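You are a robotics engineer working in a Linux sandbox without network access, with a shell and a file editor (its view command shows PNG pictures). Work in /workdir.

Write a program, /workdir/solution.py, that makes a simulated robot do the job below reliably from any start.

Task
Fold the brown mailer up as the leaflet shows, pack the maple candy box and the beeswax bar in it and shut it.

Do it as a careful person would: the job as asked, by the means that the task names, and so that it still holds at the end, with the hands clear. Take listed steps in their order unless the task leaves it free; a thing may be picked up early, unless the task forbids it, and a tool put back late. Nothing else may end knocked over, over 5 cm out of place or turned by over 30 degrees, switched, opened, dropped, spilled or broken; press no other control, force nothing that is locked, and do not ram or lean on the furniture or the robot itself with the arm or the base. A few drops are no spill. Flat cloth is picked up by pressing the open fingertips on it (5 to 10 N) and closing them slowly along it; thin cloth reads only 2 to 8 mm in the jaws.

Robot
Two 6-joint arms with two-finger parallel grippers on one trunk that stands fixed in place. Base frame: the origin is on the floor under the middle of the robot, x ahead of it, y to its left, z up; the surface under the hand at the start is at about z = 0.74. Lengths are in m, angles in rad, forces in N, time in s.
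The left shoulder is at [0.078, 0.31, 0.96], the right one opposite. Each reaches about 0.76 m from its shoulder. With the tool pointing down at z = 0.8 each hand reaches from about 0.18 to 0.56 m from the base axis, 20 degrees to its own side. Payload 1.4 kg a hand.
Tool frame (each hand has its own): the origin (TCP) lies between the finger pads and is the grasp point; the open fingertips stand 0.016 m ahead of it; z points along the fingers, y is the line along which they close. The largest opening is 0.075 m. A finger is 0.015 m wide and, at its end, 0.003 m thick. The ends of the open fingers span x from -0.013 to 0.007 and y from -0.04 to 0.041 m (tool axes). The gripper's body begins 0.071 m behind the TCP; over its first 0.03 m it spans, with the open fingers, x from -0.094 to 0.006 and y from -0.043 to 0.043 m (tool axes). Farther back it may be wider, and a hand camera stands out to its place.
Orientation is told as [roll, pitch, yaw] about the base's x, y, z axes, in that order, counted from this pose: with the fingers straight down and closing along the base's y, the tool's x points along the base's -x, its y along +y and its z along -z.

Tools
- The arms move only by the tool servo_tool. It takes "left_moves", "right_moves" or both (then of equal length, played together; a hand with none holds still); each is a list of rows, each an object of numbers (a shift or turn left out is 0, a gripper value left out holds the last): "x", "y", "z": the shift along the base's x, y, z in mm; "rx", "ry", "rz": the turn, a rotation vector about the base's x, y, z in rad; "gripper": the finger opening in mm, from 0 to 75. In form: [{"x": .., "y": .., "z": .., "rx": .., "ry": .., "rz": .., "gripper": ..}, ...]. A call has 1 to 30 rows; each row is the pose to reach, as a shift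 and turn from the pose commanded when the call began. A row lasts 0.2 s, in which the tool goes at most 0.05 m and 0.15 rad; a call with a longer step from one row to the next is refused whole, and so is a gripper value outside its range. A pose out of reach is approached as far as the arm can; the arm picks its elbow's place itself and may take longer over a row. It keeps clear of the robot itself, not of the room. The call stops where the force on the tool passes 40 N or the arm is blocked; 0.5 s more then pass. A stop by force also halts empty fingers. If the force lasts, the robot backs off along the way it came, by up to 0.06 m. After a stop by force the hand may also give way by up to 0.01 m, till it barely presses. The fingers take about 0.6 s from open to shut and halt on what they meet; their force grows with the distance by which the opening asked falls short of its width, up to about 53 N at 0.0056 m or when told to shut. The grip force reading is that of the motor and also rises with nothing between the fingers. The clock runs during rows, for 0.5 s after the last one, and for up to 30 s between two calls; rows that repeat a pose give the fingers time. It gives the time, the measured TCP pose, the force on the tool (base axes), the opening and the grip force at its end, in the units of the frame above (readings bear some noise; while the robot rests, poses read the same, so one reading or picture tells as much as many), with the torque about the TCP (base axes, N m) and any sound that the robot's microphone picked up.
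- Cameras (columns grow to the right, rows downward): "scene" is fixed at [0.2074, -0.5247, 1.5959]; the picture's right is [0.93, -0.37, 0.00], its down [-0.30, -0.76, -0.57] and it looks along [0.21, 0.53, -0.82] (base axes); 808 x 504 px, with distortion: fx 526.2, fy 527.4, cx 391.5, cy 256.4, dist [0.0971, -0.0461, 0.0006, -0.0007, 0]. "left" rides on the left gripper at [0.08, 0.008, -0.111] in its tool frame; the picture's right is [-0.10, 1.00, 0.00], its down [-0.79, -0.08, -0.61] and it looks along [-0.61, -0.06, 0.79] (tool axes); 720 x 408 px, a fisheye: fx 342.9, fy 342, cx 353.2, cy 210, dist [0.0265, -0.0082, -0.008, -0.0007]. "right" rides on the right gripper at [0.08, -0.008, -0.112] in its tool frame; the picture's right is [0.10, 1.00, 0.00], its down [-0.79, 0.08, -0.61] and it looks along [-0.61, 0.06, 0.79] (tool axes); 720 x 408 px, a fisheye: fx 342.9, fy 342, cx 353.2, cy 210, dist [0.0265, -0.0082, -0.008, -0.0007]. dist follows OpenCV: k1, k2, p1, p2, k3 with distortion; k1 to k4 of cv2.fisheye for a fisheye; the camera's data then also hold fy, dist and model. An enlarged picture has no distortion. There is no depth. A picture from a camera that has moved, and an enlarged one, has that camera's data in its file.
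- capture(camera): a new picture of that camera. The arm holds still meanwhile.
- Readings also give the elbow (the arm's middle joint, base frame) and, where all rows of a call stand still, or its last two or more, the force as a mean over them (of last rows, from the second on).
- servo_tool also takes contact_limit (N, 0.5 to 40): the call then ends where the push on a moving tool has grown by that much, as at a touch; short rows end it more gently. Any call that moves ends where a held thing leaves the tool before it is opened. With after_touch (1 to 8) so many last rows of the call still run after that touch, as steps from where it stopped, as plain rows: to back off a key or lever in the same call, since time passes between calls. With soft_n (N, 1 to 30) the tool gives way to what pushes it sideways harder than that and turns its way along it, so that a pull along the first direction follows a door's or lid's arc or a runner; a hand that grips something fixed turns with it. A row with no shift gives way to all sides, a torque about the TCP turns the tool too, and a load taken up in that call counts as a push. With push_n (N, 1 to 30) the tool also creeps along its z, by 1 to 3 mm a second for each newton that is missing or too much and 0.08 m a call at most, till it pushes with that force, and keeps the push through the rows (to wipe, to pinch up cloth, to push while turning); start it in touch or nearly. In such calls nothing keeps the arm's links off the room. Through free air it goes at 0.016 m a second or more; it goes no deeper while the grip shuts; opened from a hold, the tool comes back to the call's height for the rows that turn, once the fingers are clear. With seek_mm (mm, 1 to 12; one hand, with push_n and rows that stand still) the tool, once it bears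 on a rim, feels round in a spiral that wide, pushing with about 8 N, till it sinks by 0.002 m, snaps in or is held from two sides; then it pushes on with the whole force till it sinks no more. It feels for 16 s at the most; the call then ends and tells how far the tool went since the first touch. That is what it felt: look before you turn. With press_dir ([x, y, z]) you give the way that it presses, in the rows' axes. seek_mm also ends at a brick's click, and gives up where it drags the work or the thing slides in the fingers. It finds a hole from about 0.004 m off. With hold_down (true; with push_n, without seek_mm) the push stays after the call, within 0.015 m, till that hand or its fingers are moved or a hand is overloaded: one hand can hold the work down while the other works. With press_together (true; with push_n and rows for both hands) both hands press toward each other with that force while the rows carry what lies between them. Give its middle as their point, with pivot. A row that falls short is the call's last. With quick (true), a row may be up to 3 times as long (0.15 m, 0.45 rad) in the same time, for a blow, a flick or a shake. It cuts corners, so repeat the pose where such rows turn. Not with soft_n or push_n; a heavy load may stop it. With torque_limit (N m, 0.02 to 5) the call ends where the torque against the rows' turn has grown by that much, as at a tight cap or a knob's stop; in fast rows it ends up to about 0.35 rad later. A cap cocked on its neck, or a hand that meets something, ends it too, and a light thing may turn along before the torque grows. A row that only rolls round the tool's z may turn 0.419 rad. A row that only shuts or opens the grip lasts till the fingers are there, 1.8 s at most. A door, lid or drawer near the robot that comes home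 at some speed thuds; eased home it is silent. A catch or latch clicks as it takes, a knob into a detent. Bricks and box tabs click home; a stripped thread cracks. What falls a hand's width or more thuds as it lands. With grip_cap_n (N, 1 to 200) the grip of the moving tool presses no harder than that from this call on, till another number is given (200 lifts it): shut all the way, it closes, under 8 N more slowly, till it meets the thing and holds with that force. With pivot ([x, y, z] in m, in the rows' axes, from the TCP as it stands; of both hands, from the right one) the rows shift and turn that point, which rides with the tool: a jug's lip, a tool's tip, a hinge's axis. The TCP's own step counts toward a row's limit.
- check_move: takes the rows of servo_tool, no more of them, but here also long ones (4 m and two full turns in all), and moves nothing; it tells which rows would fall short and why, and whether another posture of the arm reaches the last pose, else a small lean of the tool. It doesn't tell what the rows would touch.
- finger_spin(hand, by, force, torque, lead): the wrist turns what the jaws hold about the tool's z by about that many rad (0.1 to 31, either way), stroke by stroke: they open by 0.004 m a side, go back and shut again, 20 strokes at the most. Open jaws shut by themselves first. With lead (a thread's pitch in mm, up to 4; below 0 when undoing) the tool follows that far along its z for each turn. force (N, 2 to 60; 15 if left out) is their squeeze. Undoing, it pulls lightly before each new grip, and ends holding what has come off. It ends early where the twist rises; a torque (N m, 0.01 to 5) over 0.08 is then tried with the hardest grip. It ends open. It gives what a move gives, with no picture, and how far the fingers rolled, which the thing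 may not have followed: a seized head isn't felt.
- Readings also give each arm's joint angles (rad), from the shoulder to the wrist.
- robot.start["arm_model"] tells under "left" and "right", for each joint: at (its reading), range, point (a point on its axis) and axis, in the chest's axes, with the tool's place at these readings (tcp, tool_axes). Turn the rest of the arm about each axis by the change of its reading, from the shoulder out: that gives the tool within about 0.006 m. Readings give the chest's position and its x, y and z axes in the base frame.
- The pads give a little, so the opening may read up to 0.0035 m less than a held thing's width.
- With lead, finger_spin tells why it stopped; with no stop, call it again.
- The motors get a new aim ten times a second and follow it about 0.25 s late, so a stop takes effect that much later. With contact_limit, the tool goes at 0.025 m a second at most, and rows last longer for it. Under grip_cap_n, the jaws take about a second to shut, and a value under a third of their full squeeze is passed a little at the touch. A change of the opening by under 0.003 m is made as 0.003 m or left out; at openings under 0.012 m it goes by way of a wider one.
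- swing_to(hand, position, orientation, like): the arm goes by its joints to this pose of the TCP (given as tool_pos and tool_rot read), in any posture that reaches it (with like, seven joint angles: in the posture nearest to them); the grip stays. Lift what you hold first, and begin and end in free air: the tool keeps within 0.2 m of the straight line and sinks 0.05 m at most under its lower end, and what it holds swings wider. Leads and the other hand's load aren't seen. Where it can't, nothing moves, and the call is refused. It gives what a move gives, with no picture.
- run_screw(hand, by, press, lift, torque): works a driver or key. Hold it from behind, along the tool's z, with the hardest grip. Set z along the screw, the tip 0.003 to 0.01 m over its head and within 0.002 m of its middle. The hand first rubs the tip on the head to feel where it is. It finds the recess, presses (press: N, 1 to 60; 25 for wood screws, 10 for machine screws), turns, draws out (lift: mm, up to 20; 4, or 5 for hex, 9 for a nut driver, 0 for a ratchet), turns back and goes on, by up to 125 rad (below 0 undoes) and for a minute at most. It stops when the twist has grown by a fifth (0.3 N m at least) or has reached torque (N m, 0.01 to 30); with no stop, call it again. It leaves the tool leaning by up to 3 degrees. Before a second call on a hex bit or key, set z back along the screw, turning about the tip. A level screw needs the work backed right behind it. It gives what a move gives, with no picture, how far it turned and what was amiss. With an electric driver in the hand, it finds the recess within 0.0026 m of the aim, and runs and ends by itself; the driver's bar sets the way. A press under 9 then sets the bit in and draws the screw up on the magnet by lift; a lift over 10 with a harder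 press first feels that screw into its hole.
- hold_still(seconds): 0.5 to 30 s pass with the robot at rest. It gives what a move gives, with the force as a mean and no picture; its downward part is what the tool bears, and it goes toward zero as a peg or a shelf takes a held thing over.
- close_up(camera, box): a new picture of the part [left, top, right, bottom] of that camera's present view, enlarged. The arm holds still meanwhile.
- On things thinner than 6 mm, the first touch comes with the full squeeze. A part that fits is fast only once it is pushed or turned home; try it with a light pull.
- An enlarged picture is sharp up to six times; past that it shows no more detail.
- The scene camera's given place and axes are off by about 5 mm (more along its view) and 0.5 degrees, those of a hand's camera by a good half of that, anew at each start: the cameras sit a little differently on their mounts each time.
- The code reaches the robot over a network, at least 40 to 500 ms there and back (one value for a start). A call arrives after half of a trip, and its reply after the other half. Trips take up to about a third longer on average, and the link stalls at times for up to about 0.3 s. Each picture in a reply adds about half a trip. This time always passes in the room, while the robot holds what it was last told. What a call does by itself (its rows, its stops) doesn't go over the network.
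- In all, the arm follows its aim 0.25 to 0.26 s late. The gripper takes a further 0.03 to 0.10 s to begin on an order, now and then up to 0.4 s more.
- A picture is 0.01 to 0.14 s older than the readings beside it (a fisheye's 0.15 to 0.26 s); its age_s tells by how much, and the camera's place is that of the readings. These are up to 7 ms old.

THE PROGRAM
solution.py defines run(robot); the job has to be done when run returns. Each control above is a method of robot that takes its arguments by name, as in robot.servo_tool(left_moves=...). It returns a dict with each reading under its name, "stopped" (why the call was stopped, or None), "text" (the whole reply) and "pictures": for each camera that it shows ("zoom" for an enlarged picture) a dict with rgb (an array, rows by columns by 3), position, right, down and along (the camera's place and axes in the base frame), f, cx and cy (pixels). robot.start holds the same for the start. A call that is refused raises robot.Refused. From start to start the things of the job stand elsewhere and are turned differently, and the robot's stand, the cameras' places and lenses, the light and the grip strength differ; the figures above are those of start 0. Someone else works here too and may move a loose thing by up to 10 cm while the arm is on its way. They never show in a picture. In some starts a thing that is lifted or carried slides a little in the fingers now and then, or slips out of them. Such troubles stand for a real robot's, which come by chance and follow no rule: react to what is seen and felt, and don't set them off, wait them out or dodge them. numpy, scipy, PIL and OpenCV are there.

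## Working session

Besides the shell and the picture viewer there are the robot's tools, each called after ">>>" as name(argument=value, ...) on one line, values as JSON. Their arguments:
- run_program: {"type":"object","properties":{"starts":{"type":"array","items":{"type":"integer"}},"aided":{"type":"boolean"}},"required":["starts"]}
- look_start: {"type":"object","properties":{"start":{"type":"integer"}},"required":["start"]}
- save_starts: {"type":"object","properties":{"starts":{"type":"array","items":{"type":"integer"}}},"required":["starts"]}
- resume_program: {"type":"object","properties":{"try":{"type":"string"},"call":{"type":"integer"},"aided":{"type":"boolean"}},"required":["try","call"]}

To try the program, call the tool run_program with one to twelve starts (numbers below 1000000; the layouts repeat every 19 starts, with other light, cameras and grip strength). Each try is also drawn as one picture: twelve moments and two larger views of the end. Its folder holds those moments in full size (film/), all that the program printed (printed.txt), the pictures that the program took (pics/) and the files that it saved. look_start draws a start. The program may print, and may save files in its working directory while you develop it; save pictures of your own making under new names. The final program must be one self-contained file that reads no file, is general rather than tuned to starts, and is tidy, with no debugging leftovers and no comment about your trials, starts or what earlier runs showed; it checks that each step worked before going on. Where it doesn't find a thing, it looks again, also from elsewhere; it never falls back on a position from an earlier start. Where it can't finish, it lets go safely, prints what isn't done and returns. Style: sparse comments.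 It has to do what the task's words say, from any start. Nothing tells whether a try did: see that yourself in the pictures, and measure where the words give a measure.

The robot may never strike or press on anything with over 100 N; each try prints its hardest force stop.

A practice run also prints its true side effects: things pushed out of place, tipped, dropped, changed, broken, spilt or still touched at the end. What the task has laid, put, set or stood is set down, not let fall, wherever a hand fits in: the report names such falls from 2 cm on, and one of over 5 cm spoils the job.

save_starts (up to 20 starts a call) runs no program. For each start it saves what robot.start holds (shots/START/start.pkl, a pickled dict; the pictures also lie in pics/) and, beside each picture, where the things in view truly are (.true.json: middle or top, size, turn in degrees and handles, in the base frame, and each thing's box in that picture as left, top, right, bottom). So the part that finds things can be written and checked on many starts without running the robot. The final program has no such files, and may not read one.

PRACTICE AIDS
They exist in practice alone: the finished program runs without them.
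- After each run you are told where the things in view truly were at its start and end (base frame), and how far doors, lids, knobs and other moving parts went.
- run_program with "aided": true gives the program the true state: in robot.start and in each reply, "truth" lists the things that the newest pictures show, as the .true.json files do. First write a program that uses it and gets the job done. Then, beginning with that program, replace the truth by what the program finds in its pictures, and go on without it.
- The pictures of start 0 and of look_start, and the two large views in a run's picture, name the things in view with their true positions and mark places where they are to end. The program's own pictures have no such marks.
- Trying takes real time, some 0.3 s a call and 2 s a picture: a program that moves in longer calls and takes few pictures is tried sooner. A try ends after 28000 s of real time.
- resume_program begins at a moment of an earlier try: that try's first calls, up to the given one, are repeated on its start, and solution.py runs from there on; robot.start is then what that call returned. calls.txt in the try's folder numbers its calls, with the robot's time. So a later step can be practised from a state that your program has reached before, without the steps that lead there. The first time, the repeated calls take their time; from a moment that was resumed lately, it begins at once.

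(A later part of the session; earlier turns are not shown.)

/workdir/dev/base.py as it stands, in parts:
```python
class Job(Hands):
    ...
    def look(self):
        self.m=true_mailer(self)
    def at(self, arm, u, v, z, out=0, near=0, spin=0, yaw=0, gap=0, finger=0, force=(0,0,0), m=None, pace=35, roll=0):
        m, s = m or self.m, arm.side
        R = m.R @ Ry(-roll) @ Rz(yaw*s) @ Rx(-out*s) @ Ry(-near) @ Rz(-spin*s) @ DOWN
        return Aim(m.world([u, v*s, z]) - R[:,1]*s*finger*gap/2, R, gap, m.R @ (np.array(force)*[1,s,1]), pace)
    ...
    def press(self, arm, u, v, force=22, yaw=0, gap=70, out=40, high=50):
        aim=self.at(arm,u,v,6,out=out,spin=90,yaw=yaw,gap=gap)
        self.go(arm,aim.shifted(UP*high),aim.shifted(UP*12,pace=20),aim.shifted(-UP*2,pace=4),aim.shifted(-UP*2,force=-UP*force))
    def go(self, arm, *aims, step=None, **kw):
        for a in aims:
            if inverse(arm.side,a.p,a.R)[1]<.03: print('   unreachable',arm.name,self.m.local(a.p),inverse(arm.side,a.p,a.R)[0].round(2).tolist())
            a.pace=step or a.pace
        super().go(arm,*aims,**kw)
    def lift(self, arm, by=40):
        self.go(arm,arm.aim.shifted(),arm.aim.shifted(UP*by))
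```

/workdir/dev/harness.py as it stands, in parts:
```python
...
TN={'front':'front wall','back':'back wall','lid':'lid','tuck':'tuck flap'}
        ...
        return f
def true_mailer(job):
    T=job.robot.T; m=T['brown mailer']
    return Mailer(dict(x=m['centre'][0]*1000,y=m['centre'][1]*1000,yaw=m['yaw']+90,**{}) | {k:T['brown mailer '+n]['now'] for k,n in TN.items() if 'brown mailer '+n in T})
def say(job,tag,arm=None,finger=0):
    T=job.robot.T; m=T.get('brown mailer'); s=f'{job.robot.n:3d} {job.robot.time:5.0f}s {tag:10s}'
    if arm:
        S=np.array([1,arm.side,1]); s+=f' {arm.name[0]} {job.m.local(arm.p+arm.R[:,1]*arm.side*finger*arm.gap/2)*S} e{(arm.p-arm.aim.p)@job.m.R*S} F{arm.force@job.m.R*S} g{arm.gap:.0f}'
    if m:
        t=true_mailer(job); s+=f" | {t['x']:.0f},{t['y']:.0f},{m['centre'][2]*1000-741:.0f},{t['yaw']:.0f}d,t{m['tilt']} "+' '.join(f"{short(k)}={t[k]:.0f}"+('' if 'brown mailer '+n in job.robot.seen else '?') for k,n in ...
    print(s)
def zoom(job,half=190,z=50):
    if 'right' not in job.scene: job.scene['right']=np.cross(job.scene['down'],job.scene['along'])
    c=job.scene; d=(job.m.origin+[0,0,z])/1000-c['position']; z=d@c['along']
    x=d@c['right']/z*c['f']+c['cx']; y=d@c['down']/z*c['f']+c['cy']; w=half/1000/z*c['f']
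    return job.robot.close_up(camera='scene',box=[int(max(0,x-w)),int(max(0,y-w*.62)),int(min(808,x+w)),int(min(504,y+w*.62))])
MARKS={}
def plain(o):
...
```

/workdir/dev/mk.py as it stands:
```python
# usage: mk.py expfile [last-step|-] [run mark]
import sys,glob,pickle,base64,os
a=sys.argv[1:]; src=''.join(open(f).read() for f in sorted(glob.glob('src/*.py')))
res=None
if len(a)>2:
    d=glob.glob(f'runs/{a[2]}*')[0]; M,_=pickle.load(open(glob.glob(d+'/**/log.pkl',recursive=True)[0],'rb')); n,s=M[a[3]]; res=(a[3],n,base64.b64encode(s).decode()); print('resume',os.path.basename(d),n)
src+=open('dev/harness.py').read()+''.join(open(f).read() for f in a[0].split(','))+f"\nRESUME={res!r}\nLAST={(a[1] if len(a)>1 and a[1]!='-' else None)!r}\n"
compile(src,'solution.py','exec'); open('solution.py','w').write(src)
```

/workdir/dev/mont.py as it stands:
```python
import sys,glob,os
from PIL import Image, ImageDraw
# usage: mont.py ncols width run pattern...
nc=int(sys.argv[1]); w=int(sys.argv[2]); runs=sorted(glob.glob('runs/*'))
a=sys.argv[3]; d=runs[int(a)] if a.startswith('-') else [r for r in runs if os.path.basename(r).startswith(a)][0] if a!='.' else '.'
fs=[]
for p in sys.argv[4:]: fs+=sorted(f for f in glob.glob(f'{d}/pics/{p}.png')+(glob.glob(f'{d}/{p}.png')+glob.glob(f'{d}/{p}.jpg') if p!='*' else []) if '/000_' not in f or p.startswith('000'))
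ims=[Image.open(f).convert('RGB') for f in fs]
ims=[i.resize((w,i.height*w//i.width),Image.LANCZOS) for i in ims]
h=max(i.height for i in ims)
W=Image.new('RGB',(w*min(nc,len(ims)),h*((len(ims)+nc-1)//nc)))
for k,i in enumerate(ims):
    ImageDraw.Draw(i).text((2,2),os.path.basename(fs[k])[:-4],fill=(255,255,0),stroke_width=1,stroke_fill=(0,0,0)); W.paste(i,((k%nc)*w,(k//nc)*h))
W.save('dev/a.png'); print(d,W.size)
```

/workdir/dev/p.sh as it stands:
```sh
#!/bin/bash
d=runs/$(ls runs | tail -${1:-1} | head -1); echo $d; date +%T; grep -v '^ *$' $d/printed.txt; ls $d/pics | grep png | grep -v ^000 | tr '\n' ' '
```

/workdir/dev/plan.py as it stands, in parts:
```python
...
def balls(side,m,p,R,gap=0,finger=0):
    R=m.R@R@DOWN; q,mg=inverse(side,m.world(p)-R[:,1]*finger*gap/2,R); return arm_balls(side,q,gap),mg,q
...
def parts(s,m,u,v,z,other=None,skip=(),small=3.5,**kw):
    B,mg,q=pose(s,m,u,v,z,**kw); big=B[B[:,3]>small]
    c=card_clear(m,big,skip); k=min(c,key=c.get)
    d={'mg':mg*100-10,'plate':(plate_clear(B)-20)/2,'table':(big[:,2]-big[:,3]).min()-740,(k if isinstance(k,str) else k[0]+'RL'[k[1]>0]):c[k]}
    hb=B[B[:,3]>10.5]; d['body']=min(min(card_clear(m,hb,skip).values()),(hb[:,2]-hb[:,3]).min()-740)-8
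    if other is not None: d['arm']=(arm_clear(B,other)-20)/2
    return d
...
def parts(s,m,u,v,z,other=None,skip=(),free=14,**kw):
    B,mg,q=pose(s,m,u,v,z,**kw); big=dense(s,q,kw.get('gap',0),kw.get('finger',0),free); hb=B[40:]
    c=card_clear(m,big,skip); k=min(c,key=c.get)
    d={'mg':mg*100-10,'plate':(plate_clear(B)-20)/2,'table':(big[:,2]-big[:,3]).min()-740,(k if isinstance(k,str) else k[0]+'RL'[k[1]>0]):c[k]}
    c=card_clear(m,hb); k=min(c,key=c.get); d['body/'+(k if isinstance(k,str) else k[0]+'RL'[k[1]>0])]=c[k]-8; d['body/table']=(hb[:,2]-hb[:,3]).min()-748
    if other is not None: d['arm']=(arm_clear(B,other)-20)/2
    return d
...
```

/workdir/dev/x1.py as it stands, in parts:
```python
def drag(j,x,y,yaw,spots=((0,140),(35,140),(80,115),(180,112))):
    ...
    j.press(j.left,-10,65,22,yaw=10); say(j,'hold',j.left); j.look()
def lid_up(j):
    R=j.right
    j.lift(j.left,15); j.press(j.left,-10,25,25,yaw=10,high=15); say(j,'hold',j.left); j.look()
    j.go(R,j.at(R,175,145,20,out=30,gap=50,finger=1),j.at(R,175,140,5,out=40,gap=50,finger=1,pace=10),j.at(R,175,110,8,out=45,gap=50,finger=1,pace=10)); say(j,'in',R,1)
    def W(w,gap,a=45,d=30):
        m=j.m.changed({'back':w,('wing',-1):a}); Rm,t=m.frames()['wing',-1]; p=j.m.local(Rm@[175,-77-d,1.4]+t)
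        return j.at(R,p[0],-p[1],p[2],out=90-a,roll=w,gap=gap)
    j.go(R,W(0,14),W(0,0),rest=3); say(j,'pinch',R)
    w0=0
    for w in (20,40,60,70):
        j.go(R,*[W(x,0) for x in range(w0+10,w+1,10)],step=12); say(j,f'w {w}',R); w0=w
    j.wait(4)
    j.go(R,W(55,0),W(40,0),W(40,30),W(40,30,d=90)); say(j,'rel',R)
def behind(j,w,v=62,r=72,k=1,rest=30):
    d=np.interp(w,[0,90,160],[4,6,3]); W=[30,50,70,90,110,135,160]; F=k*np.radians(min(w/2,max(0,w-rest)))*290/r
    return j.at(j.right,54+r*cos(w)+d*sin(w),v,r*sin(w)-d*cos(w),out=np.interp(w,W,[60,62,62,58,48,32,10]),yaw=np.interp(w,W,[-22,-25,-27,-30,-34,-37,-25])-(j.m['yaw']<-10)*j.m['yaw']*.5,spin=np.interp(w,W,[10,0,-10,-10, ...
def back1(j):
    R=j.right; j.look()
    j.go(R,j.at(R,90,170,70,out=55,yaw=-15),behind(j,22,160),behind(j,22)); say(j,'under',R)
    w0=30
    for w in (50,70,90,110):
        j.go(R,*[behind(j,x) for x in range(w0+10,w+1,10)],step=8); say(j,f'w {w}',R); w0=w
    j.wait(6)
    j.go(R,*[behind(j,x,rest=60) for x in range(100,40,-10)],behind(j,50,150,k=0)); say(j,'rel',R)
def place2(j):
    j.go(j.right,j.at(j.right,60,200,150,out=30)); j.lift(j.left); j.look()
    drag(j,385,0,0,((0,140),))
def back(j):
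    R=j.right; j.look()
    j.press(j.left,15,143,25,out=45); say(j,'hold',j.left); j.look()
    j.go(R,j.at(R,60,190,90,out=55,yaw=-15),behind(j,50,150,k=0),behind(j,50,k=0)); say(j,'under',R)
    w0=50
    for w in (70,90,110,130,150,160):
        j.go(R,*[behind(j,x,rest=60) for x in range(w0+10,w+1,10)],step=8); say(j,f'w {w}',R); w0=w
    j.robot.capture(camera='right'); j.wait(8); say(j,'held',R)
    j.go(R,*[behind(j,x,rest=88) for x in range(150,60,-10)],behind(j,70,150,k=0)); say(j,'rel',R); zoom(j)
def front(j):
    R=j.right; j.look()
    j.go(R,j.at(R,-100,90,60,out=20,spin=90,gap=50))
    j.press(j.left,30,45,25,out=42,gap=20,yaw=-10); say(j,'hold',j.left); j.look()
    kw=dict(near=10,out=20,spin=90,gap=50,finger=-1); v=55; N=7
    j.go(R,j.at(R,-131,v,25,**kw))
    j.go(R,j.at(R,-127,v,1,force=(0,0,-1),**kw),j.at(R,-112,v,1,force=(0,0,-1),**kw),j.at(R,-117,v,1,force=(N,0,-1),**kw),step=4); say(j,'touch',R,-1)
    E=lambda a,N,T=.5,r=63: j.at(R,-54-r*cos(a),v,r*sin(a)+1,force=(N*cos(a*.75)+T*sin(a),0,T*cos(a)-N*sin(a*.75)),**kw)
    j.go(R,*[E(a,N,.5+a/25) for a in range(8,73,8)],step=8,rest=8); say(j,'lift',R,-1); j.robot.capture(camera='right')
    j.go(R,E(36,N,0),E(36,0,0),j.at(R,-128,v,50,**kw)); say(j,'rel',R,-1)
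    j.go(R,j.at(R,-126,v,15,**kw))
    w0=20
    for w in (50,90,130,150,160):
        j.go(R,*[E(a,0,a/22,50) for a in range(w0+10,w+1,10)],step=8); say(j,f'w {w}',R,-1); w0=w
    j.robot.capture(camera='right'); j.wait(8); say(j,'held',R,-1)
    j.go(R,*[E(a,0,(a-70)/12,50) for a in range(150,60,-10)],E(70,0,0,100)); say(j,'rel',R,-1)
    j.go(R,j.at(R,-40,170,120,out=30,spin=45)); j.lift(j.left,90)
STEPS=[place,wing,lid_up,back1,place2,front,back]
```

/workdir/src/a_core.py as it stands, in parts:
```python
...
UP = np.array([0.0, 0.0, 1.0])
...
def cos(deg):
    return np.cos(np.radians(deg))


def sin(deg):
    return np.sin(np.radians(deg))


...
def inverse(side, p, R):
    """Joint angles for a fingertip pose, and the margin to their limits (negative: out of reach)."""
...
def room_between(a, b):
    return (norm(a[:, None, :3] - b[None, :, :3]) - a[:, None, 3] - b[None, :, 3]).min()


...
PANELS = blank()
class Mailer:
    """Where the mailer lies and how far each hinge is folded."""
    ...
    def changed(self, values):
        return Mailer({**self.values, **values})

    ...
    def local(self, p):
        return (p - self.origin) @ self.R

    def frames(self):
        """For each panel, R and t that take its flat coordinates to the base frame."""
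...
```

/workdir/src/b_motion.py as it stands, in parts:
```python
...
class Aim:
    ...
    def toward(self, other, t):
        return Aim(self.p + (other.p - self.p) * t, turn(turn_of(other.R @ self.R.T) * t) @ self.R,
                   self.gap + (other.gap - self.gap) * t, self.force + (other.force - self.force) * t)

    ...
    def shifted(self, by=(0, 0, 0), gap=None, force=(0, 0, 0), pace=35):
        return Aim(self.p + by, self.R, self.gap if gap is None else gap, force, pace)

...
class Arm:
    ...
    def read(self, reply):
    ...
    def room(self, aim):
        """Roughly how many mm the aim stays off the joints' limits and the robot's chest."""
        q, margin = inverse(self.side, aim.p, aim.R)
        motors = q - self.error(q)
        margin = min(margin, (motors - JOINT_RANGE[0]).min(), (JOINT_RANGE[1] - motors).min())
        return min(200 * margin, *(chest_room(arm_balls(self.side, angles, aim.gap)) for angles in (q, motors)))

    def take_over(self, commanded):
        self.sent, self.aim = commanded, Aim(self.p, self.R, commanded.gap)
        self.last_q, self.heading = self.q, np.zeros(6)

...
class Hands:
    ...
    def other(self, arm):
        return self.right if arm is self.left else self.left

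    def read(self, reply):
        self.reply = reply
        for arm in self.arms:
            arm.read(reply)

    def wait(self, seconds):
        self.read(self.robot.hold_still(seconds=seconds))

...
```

```bash
cd /workdir && cat > dev/t.py <<'E'
exec(open('dev/plan.py').read())
def W(m0,w,l,a,skew,ug=180,d=32):
    m=m0.changed({'back':w,'lid':l-w,('wing',-1):a}); Rm,t=m.frames()['wing',-1]; p=m.local(Rm@[ug,-77-d,1.4]+t)
    return parts(-1,m,p[0],-p[1],p[2],out=90-a,near=-skew,roll=l,gap=3,skip=[('wing',-1)])
for X,Y,yaw in ((285,0,-5),(285,0,-15),(330,0,-15),(330,0,-25),(285,60,-15),(330,60,-15)):
  for skew in (10,20,30):
    m0=Mailer(dict(x=X,y=Y,yaw=yaw)); s=f'{X},{Y},{yaw} skew {skew}: '
    for w,l in ((0,0),(35,35),(70,70),(100,90),(130,90),(165,90)):
        r=[(min(d.values()),a,min(d,key=d.get)) for a in range(30 if w==0 else -20,71,10) for d in [W(m0,w,l,a,skew)]]
        b=max(r); ok=[a for c,a,_ in r if c>3]
        s+=f' w{w}:{b[0]:.0f}{b[2][-5:]}@{b[1]}'+(f'[{ok[0]},{ok[-1]}]' if ok else '')
    print(s)
E
python3 dev/t.py
```

```text
285,0,-5 skew 10:  w0:31wingR@60[40,70] w35:31wingR@70[10,70] w70:28mg@20[0,40] w100:10mg@0[-10,10] w130:12mg@0[-10,0] w165:-6table@0
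285,0,-5 skew 20:  w0:6table@40[40,50] w35:28wingR@70[10,70] w70:28wingR@20[-10,40] w100:28mg@0[-10,10] w130:22mg@-10[-20,0] w165:17plate@-10[-20,0]
285,0,-5 skew 30:  w0:-31mg@60 w35:28wingR@70[10,70] w70:28wingR@30[-10,50] w100:28wingR@0[-20,20] w130:28wingR@-20[-20,10] w165:23plate@-20[-20,0]
285,0,-15 skew 10:  w0:31wingR@70[40,70] w35:31wingR@30[10,70] w70:18mg@10[0,20] w100:9mg@-10[-20,-10] w130:7mg@-10[-20,-10] w165:-6table@-20
285,0,-15 skew 20:  w0:28wingR@60[40,70] w35:28wingR@70[0,70] w70:28wingR@10[-20,30] w100:26plate@-10[-20,0] w130:21plate@-20[-20,-10] w165:10plate@-20[-20,-20]
285,0,-15 skew 30:  w0:6table@50[50,60] w35:28wingR@70[0,70] w70:28wingR@10[-20,30] w100:28wingR@-20[-20,10] w130:21plate@-20[-20,0] w165:10plate@-20[-20,-20]
330,0,-15 skew 10:  w0:31wingR@60[40,70] w35:31wingR@70[10,70] w70:31wingR@10[0,50] w100:18mg@0[-20,0] w130:11mg@-10[-20,0] w165:-6table@-10
330,0,-15 skew 20:  w0:12mg@50[40,60] w35:28wingR@70[0,70] w70:28wingR@20[-10,50] w100:28wingR@0[-20,10] w130:28mg@-10[-20,0] w165:21table@-10[-20,0]
330,0,-15 skew 30:  w0:-26mg@50 w35:28wingR@70[10,70] w70:28wingR@30[-20,70] w100:28wingR@0[-20,20] w130:28wingR@-10[-20,10] w165:28wingR@-20[-20,0]
330,0,-25 skew 10:  w0:31wingR@70[40,70] w35:31wingR@70[0,70] w70:26mg@0[-10,20] w100:12mg@-10[-20,-10] w130:12mg@-20[-20,-20] w165:-6table@-20
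330,0,-25 skew 20:  w0:28wingR@70[40,70] w35:28wingR@70[0,70] w70:28wingR@10[-20,30] w100:26mg@-20[-20,0] w130:27plate@-20[-20,-10] w165:18mg@-20[-20,-20]
330,0,-25 skew 30:  w0:13mg@60[50,60] w35:28wingR@70[0,70] w70:28wingR@10[-20,30] w100:28wingR@-10[-20,10] w130:28plate@-20[-20,0] w165:18plate@-20[-20,-10]
285,60,-15 skew 10:  w0:31wingR@70[40,70] w35:31wingR@30[0,70] w70:31mg@0[-10,30] w100:17mg@-10[-20,-10] w130:16mg@-20[-20,-10] w165:-6table@-20
285,60,-15 skew 20:  w0:28wingR@60[40,70] w35:28wingR@70[0,70] w70:28wingR@10[-20,30] w100:28wingR@-20[-20,0] w130:21plate@-20[-20,-10] w165:10plate@-20[-20,-20]
285,60,-15 skew 30:  w0:6table@50[50,60] w35:28wingR@70[0,70] w70:28wingR@10[-20,30] w100:28wingR@-20[-20,10] w130:21plate@-20[-20,0] w165:10plate@-20[-20,-20]
330,60,-15 skew 10:  w0:31wingR@60[40,70] w35:31wingR@70[0,70] w70:31wingR@10[-10,50] w100:25mg@-10[-20,0] w130:24mg@-10[-20,-10] w165:-6table@-20
330,60,-15 skew 20:  w0:12mg@50[40,50] w35:28wingR@70[0,70] w70:28wingR@20[-20,50] w100:28wingR@0[-20,30] w130:28wingR@-10[-20,10] w165:21table@-20[-20,0]
330,60,-15 skew 30:  w0:-18mg@40 w35:28wingR@70[0,70] w70:28wingR@30[-20,70] w100:28wingR@10[-20,20] w130:28wingR@-10[-20,10] w165:28wingR@-20[-20,10]
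```

```bash
cd /workdir && python3 - <<'E'
s=open('dev/x1.py').read()
a=s.index('def lid_up')
s=s[:a]+'''def lid_up(j):
    R=j.right
    j.lift(j.left,15); j.press(j.left,-20,25,25,yaw=10,high=15,gap=60); say(j,'hold',j.left); j.look()
    kw=dict(gap=50,finger=1,near=-20)
    j.go(R,j.at(R,178,145,25,out=30,**kw),j.at(R,178,140,7,out=35,pace=10,**kw),j.at(R,178,110,12,out=38,pace=10,**kw)); say(j,'in',R,1)
    def W(w,gap=0,l=None,d=30,F=0,a=None):
        l=np.interp(w,[0,70,100,165],[0,70,90,90]) if l is None else l; a=np.interp(w,[0,30,70,100,130],[52,45,15,-8,-15]) if a is None else a
        m=j.m.changed({'back':w,'lid':l-w,('wing',-1):a}); Rm,t=m.frames()['wing',-1]; p=j.m.local(Rm@[178,-77-d,1.4]+t)
        return j.at(R,p[0],-p[1],p[2],out=90-a,near=-20,roll=l,gap=gap,force=(0,0,-F))
    j.go(R,W(0,14),W(0),rest=3); say(j,'pinch',R); j.robot.capture(camera='right')
    w0=0
    for w in (40,70,100):
        j.go(R,*[W(x) for x in range(w0+10,w+1,10)],step=12); say(j,f'w {w}',R); w0=w
    j.go(R,W(100,F=10)); say(j,'down',R)
    j.go(j.left,j.left.aim.shifted(),j.at(j.left,-30,200,60,out=40,spin=90,yaw=10)); say(j,'free',R)
    for w in (120,140,150,160):
        j.go(R,*[W(x,F=9) for x in range(w0+10,w+1,10)],step=8); say(j,f'w {w}',R); w0=w
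    j.wait(8); say(j,'held',R); zoom(j)
    j.go(R,*[W(x,F=8) for x in range(150,85,-10)],W(90),step=12); say(j,'up',R)
    j.go(R,W(90,30,l=85),W(90,30,l=85,d=90)); say(j,'rel',R); zoom(j)
STEPS=[place,wing,lid_up]
'''
open('dev/x1.py','w').write(s)
E
python3 dev/mk.py dev/base.py,dev/x1.py - 027 wing
```

```text
resume 027_start4 11
```

>>> resume_program(try="027_start4", call=11, aided=true)

```text
start 4: the program ran to its end; ended at 82 s after 19 calls; force stops 0; side effects: none; picture: runs/032_start4/film.png
truly, at the start (base frame, m): brown mailer middle [0.419, 0.02, 0.741], turned -72.0 degrees; maple candy box middle [0.542, 0.26, 0.749], turned -105.0 degrees; brown mailer inside top [0.423, 0.021, 0.743], turned -72.0 degrees; beeswax bar middle [0.485, -0.336, 0.748], turned 107.0 degrees; brown mailer right front ear middle [0.372, -0.109, 0.741], turned to -0.0 degrees (shut 90.0, open 0.0); brown mailer front wall middle [0.338, -0.006, 0.741], turned to 0.0 degrees (shut 90.0, open 0.0); brown mailer right outer wall middle [0.455, -0.094, 0.741], turned to -0.0 degrees (shut 90.0, open 0.0); brown mailer right wall top middle [0.466, -0.128, 0.741], turned to 0.0 degrees (shut 90.0, open 0.0); brown mailer right inner wall middle [0.476, -0.16, 0.741], turned to 0.0 degrees (shut 90.0, open 0.0); brown mailer left front ear middle [0.306, 0.098, 0.741], turned to -0.0 degrees (shut 90.0, open 0.0); brown mailer right back ear middle [0.532, -0.058, 0.741], turned to 0.0 degrees (shut 90.0, open 0.0); brown mailer back wall middle [0.5, 0.046, 0.741], turned to -0.0 degrees (shut 90.0, open 0.0); brown mailer left outer wall middle [0.382, 0.134, 0.741], turned to -0.0 degrees (shut 90.0, open 0.0); brown mailer left inner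 wall middle [0.361, 0.2, 0.741], turned to 0.0 degrees (shut 90.0, open 0.0); brown mailer left wall top middle [0.372, 0.167, 0.741], turned to 0.0 degrees (shut 90.0, open 0.0); brown mailer right lid wing middle [0.611, -0.024, 0.741], turned to 0.0 degrees (shut 90.0, open 0.0)
truly, at the end (base frame, m): brown mailer middle [0.267, 0.009, 0.742], turned -108.0 degrees; maple candy box middle [0.542, 0.26, 0.749], turned -105.0 degrees; brown mailer inside top [0.27, 0.007, 0.743], turned -108.0 degrees; beeswax bar middle [0.485, -0.336, 0.748], turned 107.0 degrees; brown mailer right lid wing middle [0.345, -0.123, 0.826], turned to 3.1 degrees (shut 90.0, open 0.0); brown mailer left inner wall middle [0.326, 0.188, 0.742], turned to -0.0 degrees (shut 90.0, open 0.0); brown mailer left wall top middle [0.316, 0.155, 0.742], turned to 0.2 degrees (shut 90.0, open 0.0); brown mailer left back ear middle [0.377, 0.086, 0.757], turned to 0.0 degrees (shut 90.0, open 0.0); brown mailer left outer wall middle [0.305, 0.122, 0.742], turned to 0.1 degrees (shut 90.0, open 0.0); brown mailer left lid wing middle [0.41, 0.066, 0.826], turned to 0.1 degrees (shut 90.0, open 0.0); brown mailer right back ear middle [0.308, -0.12, 0.757], turned to 0.0 degrees (shut 90.0, open 0.0); brown mailer tuck flap middle [0.393, -0.034, 0.904], turned to -1.0 degrees (shut 90.0, open 0.0); brown mailer lid middle [0.378, -0.029, 0.826], turned to 47.7 degrees (shut 90.0, open 0.0); brown mailer right wall top middle [0.218, -0.138, 0.742], turned to 0.3 degrees (shut 90.0, open 0.0); brown mailer right inner wall middle [0.207, -0.171, 0.742], turned to 0.0 degrees (shut 90.0, open 0.0); brown mailer left front ear middle [0.221, 0.138, 0.741], turned to 0.3 degrees (shut 90.0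, open 0.0)
truly, parts that move: brown mailer right front ear turns from 90 (shut) to 0 (open) degrees: -0 at the start, -0 to -0 on the way, -0 at the end; brown mailer front wall turns from 90 (shut) to 0 (open) degrees: 0 at the start, 0 to 0 on the way, 0 at the end; brown mailer right outer wall turns from 90 (shut) to 0 (open) degrees: -0 at the start, -0 to 0.7 on the way, 0.4 at the end; brown mailer right wall top turns from 90 (shut) to 0 (open) degrees: 0 at the start, 0 to 0.3 on the way, 0.3 at the end; brown mailer right inner wall turns from 90 (shut) to 0 (open) degrees: 0 at the start, 0 to 0 on the way, 0 at the end; brown mailer left front ear turns from 90 (shut) to 0 (open) degrees: -0 at the start, -0 to 0.3 on the way, 0.3 at the end; brown mailer right back ear turns from 90 (shut) to 0 (open) degrees: 0 at the start, 0 to 0 on the way, 0 at the end; brown mailer back wall turns from 90 (shut) to 0 (open) degrees: -0 at the start, -0 to 78.3 on the way, 30 at the end
```

```bash
cd /workdir && dev/p.sh; python3 dev/mont.py 3 500 -1 '*'
```

```text
runs/032_start4
10:01:04
 13    48s hold       l [-32.8  27.7  -4.8] e[-12.8   2.7  -8.8] F[ 1.6  0.8 26.6] g60 | 326,-4,0,-20d,t0 Rw=28
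 14    50s in         r [180.6 114.2  12.3] e[ 2.4  4.1 -0.1] F[-3.8  1.7  0.7] g50 | 326,-4,0,-20d,t0 Rw=36
 15    53s pinch      r [179.1  99.6  20.9] e[ 1.1  4.1 -4.1] F[-0.2  0.2  1.5] g2 | 326,-4,0,-20d,t0 Rw=53
 17    55s w 40       r [142.1 103.2  91.2] e[ 4.9  2.4 -3.9] F[ 2.9 -1.4 -2.4] g2 | 326,-4,0,-20d,t0 back=34 lid=7 Rw=39
 18    57s w 70       r [ 94.5 107.2 121. ] e[5.4 1.2 0.5] F[ 2.3 -0.4  1.7] g2 | 326,-4,0,-20d,t0 back=60 lid=11 Rw=16
 19    59s w 100      r [ 59.7 107.4 129.2] e[12.5  0.7  4.8] F[1.7 4.1 1.1] g2 | 326,-4,0,-20d,t0 back=78 lid=13 Rw=-5
 20    60s down       r [ 60.4 108.5 126.8] e[13.2  1.8  2.3] F[3.  2.5 9. ] g2 | 326,-4,0,-20d,t0 back=78 lid=13 Rw=-6
 21    63s free       r [ 59.9 108.2 126.7] e[12.7  1.5  2.3] F[ 2.1  2.5 10.1] g2 | 325,-3,0,-20d,t0 back=78 lid=14 Rw=-5
 22    65s w 120      r [ 55.  102.7 123.2] e[26.  -3.6  6.2] F[ 2.5  4.9 11.1] g2 | 298,-9,0,-4d,t0 back=73 lid=23 Rw=6
 23    66s w 140      r [ 52.3  97.6 115.6] e[38.9 -8.4 12.7] F[ 4.3  0.8 10.6] g2 | 289,-6,1,-1d,t0 back=62 lid=41 Rw=7
 24    68s w 150      r [  8.9 114.5  77.4] e[  1.8   8.6 -16.5] F[0.1 2.5 2.8] g2 | 227,26,18,-20d,t18 back=28 lid=80 Lo=2 Rw=-13
 25    68s w 160      r [  1.  116.9  68.6] e[ -1.5  10.9 -15.3] F[0.8 2.3 3.7] g2 | 223,32,18,-23d,t18 back=20 lid=86 Lo=2 Rw=-16
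 26    77s held       r [  0.8 116.7  67.1] e[ -1.7  10.7 -16.8] F[1.7 0.9 3.8] g2 | 223,32,18,-23d,t18 back=19 lid=88 Lo=2 Rw=-16
 28    80s up         r [ 53.  117.6 104.1] e[ -8.2  10.6 -20.9] F[-0.5 -0.1 -1.2] g2 | 265,8,2,-18d,t3 back=30 lid=48 Rw=3
 29    82s rel        r [ 64.5 168.4 129. ] e[4.7 1.4 3.9] F[ 1.3  0.4 -1.1] g30 | 267,9,1,-18d,t0 back=30? lid=48 Rw=3
 30    82s MARK lid_up | 267,9,1,-18d,t0 back=30? lid=48 Rw=3
real 61
025_right.png 040_zoom.png 043_zoom.png runs/032_start4 (1500, 313)
```

```bash
cd /workdir && python3 - <<'E'
s=open('dev/x1.py').read()
s=s.replace("j.press(j.left,-20,25,25,yaw=10,high=15,gap=60)","j.press(j.left,-25,25,25,yaw=25,high=15,gap=56)")
s=s.replace("""        return j.at(R,p[0],-p[1],p[2],out=90-a,near=-20,roll=l,gap=gap,force=(0,0,-F))""","""        T=k*np.radians(290*min(w/2,w-rest)+260*max(0,min(w-l-rest*.4,max(17,(w-l)/2))))/63
        f=(-T*sin(w),0,T*cos(w)) if w<90 else (-(T+F*cos(w))/sin(w),0,-F) if T+F*cos(w)>0 else (0,0,T/cos(w))
        return j.at(R,p[0],-p[1],p[2],out=90-a,near=-20,roll=l,gap=gap,force=f)""").replace("F=0,a=None):","F=0,a=None,k=1,rest=0):")
s=s.replace("for w in (40,70,100):","for w in (40,70,100,120):").replace("W(100,F=10)","W(120,F=10)").replace("for w in (120,140,150,160):","for w in (140,150,160):").replace("W(x,F=9)","W(x,F=14)")
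s=s.replace("[W(x,F=8) for x in range(150,85,-10)],W(90),","[W(x,F=9,rest=90) for x in range(150,85,-10)],W(90,k=0),").replace("W(90,30,l=85),W(90,30,l=85,d=90)","W(90,0,l=75,k=0),W(90,50,l=70,k=0),W(90,50,l=70,d=90,k=0)")
open('dev/x1.py','w').write(s)
E
python3 dev/mk.py dev/base.py,dev/x1.py - 027 wing
```

```text
resume 027_start4 11
```

>>> resume_program(try="027_start4", call=11, aided=true)

```text
start 4: the program ran to its end; ended at 82 s after 19 calls; force stops 0; side effects: none; picture: runs/033_start4/film.png
truly, at the start (base frame, m): brown mailer middle [0.419, 0.02, 0.741], turned -72.0 degrees; maple candy box middle [0.542, 0.26, 0.749], turned -105.0 degrees; brown mailer inside top [0.423, 0.021, 0.743], turned -72.0 degrees; beeswax bar middle [0.485, -0.336, 0.748], turned 107.0 degrees; brown mailer right front ear middle [0.372, -0.109, 0.741], turned to -0.0 degrees (shut 90.0, open 0.0); brown mailer front wall middle [0.338, -0.006, 0.741], turned to 0.0 degrees (shut 90.0, open 0.0); brown mailer right outer wall middle [0.455, -0.094, 0.741], turned to -0.0 degrees (shut 90.0, open 0.0); brown mailer right wall top middle [0.466, -0.128, 0.741], turned to 0.0 degrees (shut 90.0, open 0.0); brown mailer right inner wall middle [0.476, -0.16, 0.741], turned to 0.0 degrees (shut 90.0, open 0.0); brown mailer left front ear middle [0.306, 0.098, 0.741], turned to -0.0 degrees (shut 90.0, open 0.0); brown mailer right back ear middle [0.532, -0.058, 0.741], turned to 0.0 degrees (shut 90.0, open 0.0); brown mailer back wall middle [0.5, 0.046, 0.741], turned to -0.0 degrees (shut 90.0, open 0.0); brown mailer left outer wall middle [0.382, 0.134, 0.741], turned to -0.0 degrees (shut 90.0, open 0.0); brown mailer left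 inner wall middle [0.361, 0.2, 0.741], turned to 0.0 degrees (shut 90.0, open 0.0); brown mailer left wall top middle [0.372, 0.167, 0.741], turned to 0.0 degrees (shut 90.0, open 0.0); brown mailer right lid wing middle [0.611, -0.024, 0.741], turned to 0.0 degrees (shut 90.0, open 0.0)
truly, at the end (base frame, m): brown mailer middle [0.355, -0.009, 0.741], turned -111.0 degrees; maple candy box middle [0.542, 0.26, 0.749], turned -105.0 degrees; brown mailer inside top [0.359, -0.01, 0.743], turned -111.0 degrees; beeswax bar middle [0.485, -0.336, 0.748], turned 107.0 degrees; brown mailer right lid wing middle [0.403, -0.135, 0.847], turned to -0.4 degrees (shut 90.0, open 0.0); brown mailer left inner wall middle [0.423, 0.168, 0.742], turned to -0.0 degrees (shut 90.0, open 0.0); brown mailer left wall top middle [0.411, 0.136, 0.742], turned to 0.2 degrees (shut 90.0, open 0.0); brown mailer right back ear middle [0.375, -0.132, 0.771], turned to -17.4 degrees (shut 90.0, open 0.0); brown mailer left outer wall middle [0.398, 0.103, 0.742], turned to 0.3 degrees (shut 90.0, open 0.0); brown mailer left front ear middle [0.316, 0.123, 0.742], turned to 1.3 degrees (shut 90.0, open 0.0); brown mailer right inner wall middle [0.286, -0.185, 0.743], turned to 0.0 degrees (shut 90.0, open 0.0); brown mailer right wall top middle [0.299, -0.153, 0.742], turned to 0.3 degrees (shut 90.0, open 0.0); brown mailer right outer wall middle [0.311, -0.12, 0.742], turned to 0.6 degrees (shut 90.0, open 0.0); brown mailer left back ear middle [0.454, 0.069, 0.771], turned to -17.4 degrees (shut 90.0, open 0.0); brown mailer left lid wing middle [0.476, 0.052, 0.847], turned to 0.1 degrees (shut 90.0, open 0.0); brown mailer lid middle [0.439, -0.041, 0.847], turned to -29.5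 degrees (shut 90.0, open 0.0)
truly, parts that move: brown mailer right front ear turns from 90 (shut) to 0 (open) degrees: -0 at the start, -0 to -0 on the way, 0 at the end; brown mailer front wall turns from 90 (shut) to 0 (open) degrees: 0 at the start, 0 to 0 on the way, 0 at the end; brown mailer right outer wall turns from 90 (shut) to 0 (open) degrees: -0 at the start, -0 to 0.6 on the way, 0.6 at the end; brown mailer right wall top turns from 90 (shut) to 0 (open) degrees: 0 at the start, 0 to 0.3 on the way, 0.3 at the end; brown mailer right inner wall turns from 90 (shut) to 0 (open) degrees: 0 at the start, 0 to 0 on the way, 0 at the end; brown mailer left front ear turns from 90 (shut) to 0 (open) degrees: -0 at the start, -0 to 1.4 on the way, 1.3 at the end; brown mailer right back ear turns from 90 (shut) to 0 (open) degrees: 0 at the start, -38.3 to 0 on the way, -17.4 at the end; brown mailer back wall turns from 90 (shut) to 0 (open) degrees: -0 at the start, -0 to 101.6 on the way, 101.3 at the end
```

```bash
cd /workdir && dev/p.sh; python3 dev/mont.py 3 500 -1 '*'
```

```text
runs/033_start4
10:02:43
 13    48s hold       l [-38.9  27.6  -4.8] e[-13.9   2.6  -8.8] F[ 0.9  1.  26.2] g56 | 326,-4,0,-20d,t0 Rw=28
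 14    51s in         r [179.5 113.8  10.4] e[ 1.4  3.6 -2. ] F[-3.8  1.7  0.7] g50 | 326,-4,0,-20d,t0 Rw=35
 15    53s pinch      r [179.9  98.9  21.6] e[ 1.9  3.4 -3.5] F[1.3 0.2 0.8] g2 | 326,-4,0,-20d,t0 lid=2 Rw=52
 17    55s w 40       r [140.9 103.1  94.1] e[ 3.6  2.3 -1. ] F[ 2.8 -1.1 -1.9] g2 | 326,-4,0,-20d,t0 back=36 lid=6 Rw=38
 18    57s w 70       r [ 92.1 106.2 122.3] e[3.  0.2 1.7] F[3.  1.3 2.1] g2 | 326,-4,0,-20d,t0 back=62 lid=10 Rw=16
 19    59s w 100      r [ 50.7 107.4 130.3] e[3.4 0.7 5.9] F[2.  4.9 4.6] g2 | 326,-4,0,-20d,t0 back=87 lid=3 Rw=-6
 20    60s w 120      r [ 34.9 106.5 127.9] e[ 5.9  0.2 10.9] F[ 4.2 15.6 13.5] g2 | 326,-4,0,-20d,t0 back=102 lid=-11 Rw=-11
 21    61s down       r [ 38.  107.5 126.1] e[9.  1.2 9.1] F[ 0.1 13.7 20. ] g2 | 326,-4,0,-20d,t0 back=101 lid=-10 Rw=-12
 22    64s free       r [ 36.3 104.5 126.5] e[ 7.3 -1.8  9.6] F[ 0.8  6.  16.1] g2 | 326,0,1,-20d,t0 back=101? lid=-10 Rw=-13
 23    66s w 140      r [  7.5 102.2 110.1] e[-6.  -3.7  7.2] F[-1.4  0.4 10.4] g2 | 325,2,0,-19d,t0 back=101? lid=-44 Rw=-17
 24    67s w 150      r [  4.2 102.7 106.8] e[-2.9 -3.3 12.9] F[-0.6  4.1 17.3] g2 | 325,2,1,-19d,t0 back=101? lid=-48 Lbe=-4 Rbe=-4 Rw=-16
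 25    68s w 160      r [  1.1 101.9 101.2] e[-1.3 -4.1 17.4] F[-0.4  9.2 24.1] g2 | 325,3,1,-19d,t0 back=101? lid=-53 Lbe=-12 Rbe=-12 Rw=-16
 26    77s held       r [ -2.6 101.4  96.8] e[-5.1 -4.6 12.9] F[-0.2  3.7 14.7] g2 | 326,3,0,-19d,t0 back=101? lid=-60 Lbe=-38 Rbe=-38 Rw=-17
 28    80s up         r [ 53.5 107.3 120.4] e[-7.7  0.3 -4.5] F[-0.5  0.2  1.6] g2 | 347,-10,1,-16d,t1 back=101? lid=-40 Lbe=-17 Rbe=-17 Rw=2
 29    82s rel        r [ 86.1 167.1 119.5] e[10.8  0.1 -2. ] F[-2.1 -0.2  0.9] g50 | 355,-9,0,-21d,t0 back=101? lid=-30 Lbe=-17 Rbe=-17
 30    82s MARK lid_up | 355,-9,0,-21d,t0 back=101? lid=-30 Lbe=-17 Rbe=-17
real 65
025_right.png 039_zoom.png 043_zoom.png runs/033_start4 (1500, 313)
```

```bash
cd /workdir && python3 - <<'E'
s=open('dev/harness.py').read()
a=s.index('def true_mailer'); b=s.index('def say')
s=s[:a]+'''def true_mailer(job):
    T=job.robot.T; m=T['brown mailer']; S=job.robot.seen
    M=Mailer(dict(x=m['centre'][0]*1000,y=m['centre'][1]*1000,yaw=m['yaw']+90) | {k:T['brown mailer '+n]['now'] for k,n in TN.items() if 'brown mailer '+n in T})
    seen=[k for k,n in TN.items() if 'brown mailer '+n in S]; un=list({PANELS[k][0] for k in seen}-set(seen)-{'base'})+([] if 'brown mailer' in S else ['x','y','yaw'])
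    if un and seen:
        def res(z):
            F=M.changed(dict(zip(un,z))).frames(); r=[(z-[M[k] for k in un])*.02]
            for k in seen:
                R,t=F[k]; _,h,o,_=PANELS[k]; ax=R@[o[1],-o[0],0]; s=S['brown mailer '+TN[k]]
                r+=[np.cross(np.array(s['pivot'])*1000-R@h-t,ax),np.cross(s['axis'],ax)*60]
            return np.concatenate(r)
        M=M.changed(dict(zip(un,least_squares(res,[M[k]+.01 for k in un],diff_step=None,max_nfev=8,method='lm').x)))
        for k in un:
            if k in TN and 'brown mailer '+TN[k] in T: T['brown mailer '+TN[k]]['now']=M[k]
    return M
'''+s[b:]
s=s.replace("max_nfev=8,","")
open('dev/harness.py','w').write(s)
s=open('dev/x1.py').read()
s=s[:s.index('STEPS=')]+'''def place2(j):
    j.go(j.right,j.at(j.right,60,200,150,out=30)); j.lift(j.left); j.look()
    drag(j,385,0,0,((0,140),))
def front(j):
    R=j.right; j.look()
    kw=dict(near=13,out=40,spin=90,gap=50,finger=-1); v=30; N=12; z0=4.2
    j.go(R,j.at(R,-100,90,60,**kw))
    j.press(j.left,18,28,27,out=42,gap=56); say(j,'hold',j.left); j.look()
    j.go(R,j.at(R,-131,v,25,**kw))
    j.go(R,j.at(R,-127,v,z0,force=(0,0,-2),**kw),j.at(R,-112,v,z0,force=(0,0,-2),**kw),step=4); say(j,'touch',R,-1)
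    j.go(R,j.at(R,-117,v,z0,force=(N,0,-3),**kw),step=4); say(j,'touch',R,-1); j.robot.capture(camera='right')
    E=lambda a,N,T=.5,r=63: j.at(R,-54-r*cos(a),v,r*sin(a)+z0,force=(N*cos(a*.75)+T*sin(a),0,T*cos(a)-N*sin(a*.75)),**kw)
    j.go(R,*[E(a,N,.5+a/25) for a in range(8,33,8)],step=8); say(j,'lift',R,-1)
    j.go(R,*[E(a,N,.5+a/25) for a in range(40,65,8)],step=8,rest=8); say(j,'lift',R,-1); j.robot.capture(camera='right')
    j.go(R,E(36,N,0),E(36,0,0),j.at(R,-128,v,50,**kw)); say(j,'rel',R,-1)
def front2(j):
    R=j.right; j.lift(j.left); j.look()
    j.press(j.left,38,30,27,out=42,gap=10); say(j,'hold',j.left); j.look()
    kw=dict(near=13,out=40,spin=90,gap=40,finger=-1); v=35; z0=4.2
    E=lambda a,N,T=.5,r=63: j.at(R,-54-r*cos(a),v,r*sin(a)+z0,force=(N*cos(a*.75)+T*sin(a),0,T*cos(a)-N*sin(a*.75)),**kw)
    j.go(R,j.at(R,-126,v,18,**kw))
    w0=20
    for w in (50,90,130,150,160):
        j.go(R,*[E(a,0,a/20,50) for a in range(w0+10,w+1,10)],step=8); say(j,f'w {w}',R,-1); w0=w
    j.robot.capture(camera='right'); j.wait(8); say(j,'held',R,-1)
    j.go(R,*[E(a,0,(a-70)/12,50) for a in range(150,60,-10)],E(70,0,0,100)); say(j,'rel',R,-1)
    j.go(R,j.at(R,-40,170,120,out=30,spin=45)); j.lift(j.left,90)
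STEPS=[place,wing,lid_up,place2,front,front2]
'''
open('dev/x1.py','w').write(s)
E
python3 dev/mk.py dev/base.py,dev/x1.py - 033 lid_up
```

```text
resume 033_start4 30
```

>>> resume_program(try="033_start4", call=30, aided=true)

```text
start 4: the program ran to its end; ended at 150 s after 27 calls; force stops 0; side effects: none; picture: runs/034_start4/film.png
truly, at the start (base frame, m): brown mailer middle [0.419, 0.02, 0.741], turned -72.0 degrees; maple candy box middle [0.542, 0.26, 0.749], turned -105.0 degrees; brown mailer inside top [0.423, 0.021, 0.743], turned -72.0 degrees; beeswax bar middle [0.485, -0.336, 0.748], turned 107.0 degrees; brown mailer right front ear middle [0.372, -0.109, 0.741], turned to -0.0 degrees (shut 90.0, open 0.0); brown mailer front wall middle [0.338, -0.006, 0.741], turned to 0.0 degrees (shut 90.0, open 0.0); brown mailer right outer wall middle [0.455, -0.094, 0.741], turned to -0.0 degrees (shut 90.0, open 0.0); brown mailer right wall top middle [0.466, -0.128, 0.741], turned to 0.0 degrees (shut 90.0, open 0.0); brown mailer right inner wall middle [0.476, -0.16, 0.741], turned to 0.0 degrees (shut 90.0, open 0.0); brown mailer left front ear middle [0.306, 0.098, 0.741], turned to -0.0 degrees (shut 90.0, open 0.0); brown mailer right back ear middle [0.532, -0.058, 0.741], turned to 0.0 degrees (shut 90.0, open 0.0); brown mailer back wall middle [0.5, 0.046, 0.741], turned to -0.0 degrees (shut 90.0, open 0.0); brown mailer left outer wall middle [0.382, 0.134, 0.741], turned to -0.0 degrees (shut 90.0, open 0.0); brown mailer left inner wall middle [0.361, 0.2, 0.741], turned to 0.0 degrees (shut 90.0, open 0.0); brown mailer left wall top middle [0.372, 0.167, 0.741], turned to 0.0 degrees (shut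 90.0, open 0.0); brown mailer right lid wing middle [0.611, -0.024, 0.741], turned to 0.0 degrees (shut 90.0, open 0.0)
truly, at the end (base frame, m): brown mailer middle [0.39, 0.006, 0.742], turned -88.0 degrees; maple candy box middle [0.542, 0.26, 0.749], turned -105.0 degrees; brown mailer inside top [0.394, 0.006, 0.743], turned -88.0 degrees; beeswax bar middle [0.485, -0.336, 0.748], turned 107.0 degrees; brown mailer lid middle [0.51, 0.01, 0.831], turned to -30.6 degrees (shut 90.0, open 0.0); brown mailer back wall middle [0.456, 0.008, 0.771], turned to 67.6 degrees (shut 90.0, open 0.0); brown mailer left lid wing middle [0.506, 0.11, 0.831], turned to 0.1 degrees (shut 90.0, open 0.0); brown mailer left back ear middle [0.457, 0.116, 0.767], turned to -13.9 degrees (shut 90.0, open 0.0); brown mailer right inner wall middle [0.397, -0.183, 0.742], turned to 0.0 degrees (shut 90.0, open 0.0); brown mailer right wall top middle [0.396, -0.149, 0.742], turned to 0.2 degrees (shut 90.0, open 0.0); brown mailer tuck flap middle [0.574, 0.013, 0.88], turned to -0.1 degrees (shut 90.0, open 0.0); brown mailer left outer wall middle [0.386, 0.126, 0.742], turned to 0.1 degrees (shut 90.0, open 0.0); brown mailer right outer wall middle [0.395, -0.114, 0.742], turned to 0.1 degrees (shut 90.0, open 0.0); brown mailer right front ear middle [0.31, -0.106, 0.742], turned to 0.7 degrees (shut 90.0, open 0.0); brown mailer right lid wing middle [0.515, -0.09, 0.83], turned to -3.7 degrees (shut 90.0, open 0.0); brown mailer right back ear middle [0.465, -0.099, 0.767], turned to -13.9 degrees (shut 90.0, open 0.0)
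truly, parts that move: brown mailer right front ear turns from 90 (shut) to 0 (open) degrees: -0 at the start, -0 to 0.7 on the way, 0.7 at the end; brown mailer front wall turns from 90 (shut) to 0 (open) degrees: 0 at the start, 0 to 0.2 on the way, 0 at the end; brown mailer right outer wall turns from 90 (shut) to 0 (open) degrees: -0 at the start, -0 to 0.6 on the way, 0.1 at the end; brown mailer right wall top turns from 90 (shut) to 0 (open) degrees: 0 at the start, 0 to 0.3 on the way, 0.2 at the end; brown mailer right inner wall turns from 90 (shut) to 0 (open) degrees: 0 at the start, 0 to 0 on the way, 0 at the end; brown mailer left front ear turns from 90 (shut) to 0 (open) degrees: -0 at the start, -0 to 1.4 on the way, 1.2 at the end; brown mailer right back ear turns from 90 (shut) to 0 (open) degrees: 0 at the start, -38.3 to 0 on the way, -13.9 at the end; brown mailer back wall turns from 90 (shut) to 0 (open) degrees: -0 at the start, -0 to 101.6 on the way, 67.6 at the end
```

```bash
cd /workdir && dev/p.sh; python3 dev/mont.py 3 500 -1 '*'
```

```text
runs/034_start4
10:05:52
 34    96s dragged    | 378,3,1,-1d,t0 back=71? lid=-30? Lbe=-17 Rbe=-17 Rw=-4
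 34    96s MARK place2 | 378,3,1,-1d,t0 back=71? lid=-30? Lbe=-17 Rbe=-17 Rw=-4
 36   104s hold       l [ 7.5 33.7 -8. ] e[-10.5   5.7 -12. ] F[ 1.6 -0.6 26.6] g56 | 381,4,0,-2d,t0 back=68 lid=-31 Lbe=-14 Rbe=-17? Rw=-4?
 38   108s touch      r [-129.9   33.1    3.5] e[-17.6   2.6  -2.5] F[-4.6  6.5 13.5] g50 | 381,4,0,-2d,t0 back=68 lid=-31 Lbe=-14 Rbe=-14 Rw=-4?
 39   109s touch      r [-108.7   36.6    5.8] e[8.4 7.5 2.1] F[-8.5  0.1  1.9] g51 | 389,6,0,2d,t0 back=68 lid=-31 Lbe=-14 Rbe=-14 Rw=-4?
 41   112s lift       r [-38.5  27.9  64.2] e[66.5  0.9 32. ] F[ 0.1 -1.2 -0.9] g50 | 390,6,0,2d,t0 back=68 lid=-31 Lbe=-14 Rbe=-14 Rw=-4?
 42   116s lift       r [-32.7  46.3  65. ] e[47.3 18.6  8.3] F[-1.7  0.7 -1.1] g50 | 390,6,0,2d,t0 back=68 lid=-31 Lbe=-14 Rbe=-14 Rw=-4?
 44   117s rel        r [-126.3   33.3   52.4] e[1.6 3.4 2.7] F[ 1.3 -0.4  0. ] g50 | 390,6,0,2d,t0 back=68 lid=-31 Lbe=-14 Rbe=-14 Rw=-4?
 44   117s MARK front | 390,6,0,2d,t0 back=68 lid=-31 Lbe=-14 Rbe=-14 Rw=-4?
 46   124s hold       l [27.7 36.3 -8.5] e[-10.3   6.3 -12.5] F[ 0.5  0.3 26.5] g10 | 390,6,0,2d,t0 back=68 lid=-31 Lbe=-14 Rbe=-14 Rw=-4?
 48   127s w 50       r [-67.   25.9  56.1] e[18.8 -8.9 15. ] F[ 0.4  0.1 -1.2] g40 | 390,6,0,2d,t0 back=68 lid=-31 Lbe=-14 Rbe=-14 Rw=-4?
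 49   129s w 90       r [-21.4  31.   68.3] e[31.9 -3.4 16.4] F[-2.3  0.1  0.3] g40 | 390,6,0,2d,t0 back=68 lid=-31 Lbe=-14 Rbe=-14 Rw=-4
 50   131s w 130      r [ 3.8 43.  42.5] e[25.2  8.7  1.8] F[-2.   0.9  1.2] g40 | 390,6,0,2d,t0 back=68 lid=-31 Lbe=-14 Rbe=-14 Rw=-4
 51   133s w 150      r [-0.7 49.1 15.9] e[  9.8  14.6 -12.6] F[-1.5  1.2 -0.5] g40 | 390,6,0,2d,t0 back=68 lid=-31 Lbe=-14 Rbe=-14 Rw=-4
 52   134s w 160      r [-4.9 51.   5.7] e[  2.   16.4 -15.4] F[-1.3  0.6  2.3] g40 | 390,6,0,2d,t0 back=68 lid=-31 Lbe=-14 Rbe=-14 Rw=-4
 54   142s held       r [-4.9 51.   5.7] e[  2.   16.4 -15.4] F[-1.   0.2  2.5] g40 | 390,6,0,2d,t0 back=68 lid=-31 Lbe=-14 Rbe=-14 Rw=-4
 55   145s rel        r [-80.   32.1 101.9] e[ 8.1 -2.9  4.2] F[ 0.5 -0.1  0.1] g40 | 390,6,0,2d,t0 back=68 lid=-31 Lbe=-14 Rbe=-14 Rw=-4?
 57   150s MARK front2 | 390,6,1,2d,t0 back=68 lid=-31 Lbe=-14 Rbe=-14 Rw=-4
real 75
044_zoom.png 057_right.png 061_right.png 074_right.png runs/034_start4 (1500, 626)
```

```bash
cd /workdir && cat > dev/x3.py <<'E'

def collect(j):
    rng=np.random.default_rng(1); shots=[]
    for a in j.arms: a.offsets=np.zeros(6); a.read(j.robot.start); a.take_over(a.sent)
    W=Mailer(dict(x=0,y=0,yaw=0))
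    for a in j.arms:
        o=j.other(a); j.go(o,o.aim.shifted(UP*(940-o.aim.p[2])),j.at(o,330,400,200,m=W,gap=75))
        n=0
        while n<30:
            aim=j.at(a,rng.uniform(-110,190),rng.uniform(-20,220),rng.choice([65,65,100,150,200]),out=rng.uniform(0,60),near=rng.uniform(-15,20),spin=rng.uniform(-30,110),gap=rng.choice([0,40,75]))
            B=a.balls(aim)
            if a.room(aim)<50 or (B[:,2]-B[:,3]).min()<785 or room_between(B,o.balls(o.aim))<60 or (B[:,0]+B[:,3]-(B[:,2]-740)*.3).max()>j.m['x']+250: continue
            if min(a.room(a.aim.toward(aim,t)) for t in (.25,.5,.75))<30: continue
            try: j.go(a,aim,rest=3)
            except Trouble: continue
            p=j.robot.capture(camera=a.name)['pictures'][a.name]; n+=1
            shots.append((a.side,a.motors,a.heading,a.gap,(a.reading.p,a.reading.R),inverse(a.side,a.sent.p,a.sent.R)[0],p))
    pickle.dump((j.m.values,shots),open('shots.pkl','wb'))
STEPS=[collect]
E
python3 dev/mk.py dev/base.py,dev/x3.py
```

```text
(no output)
```

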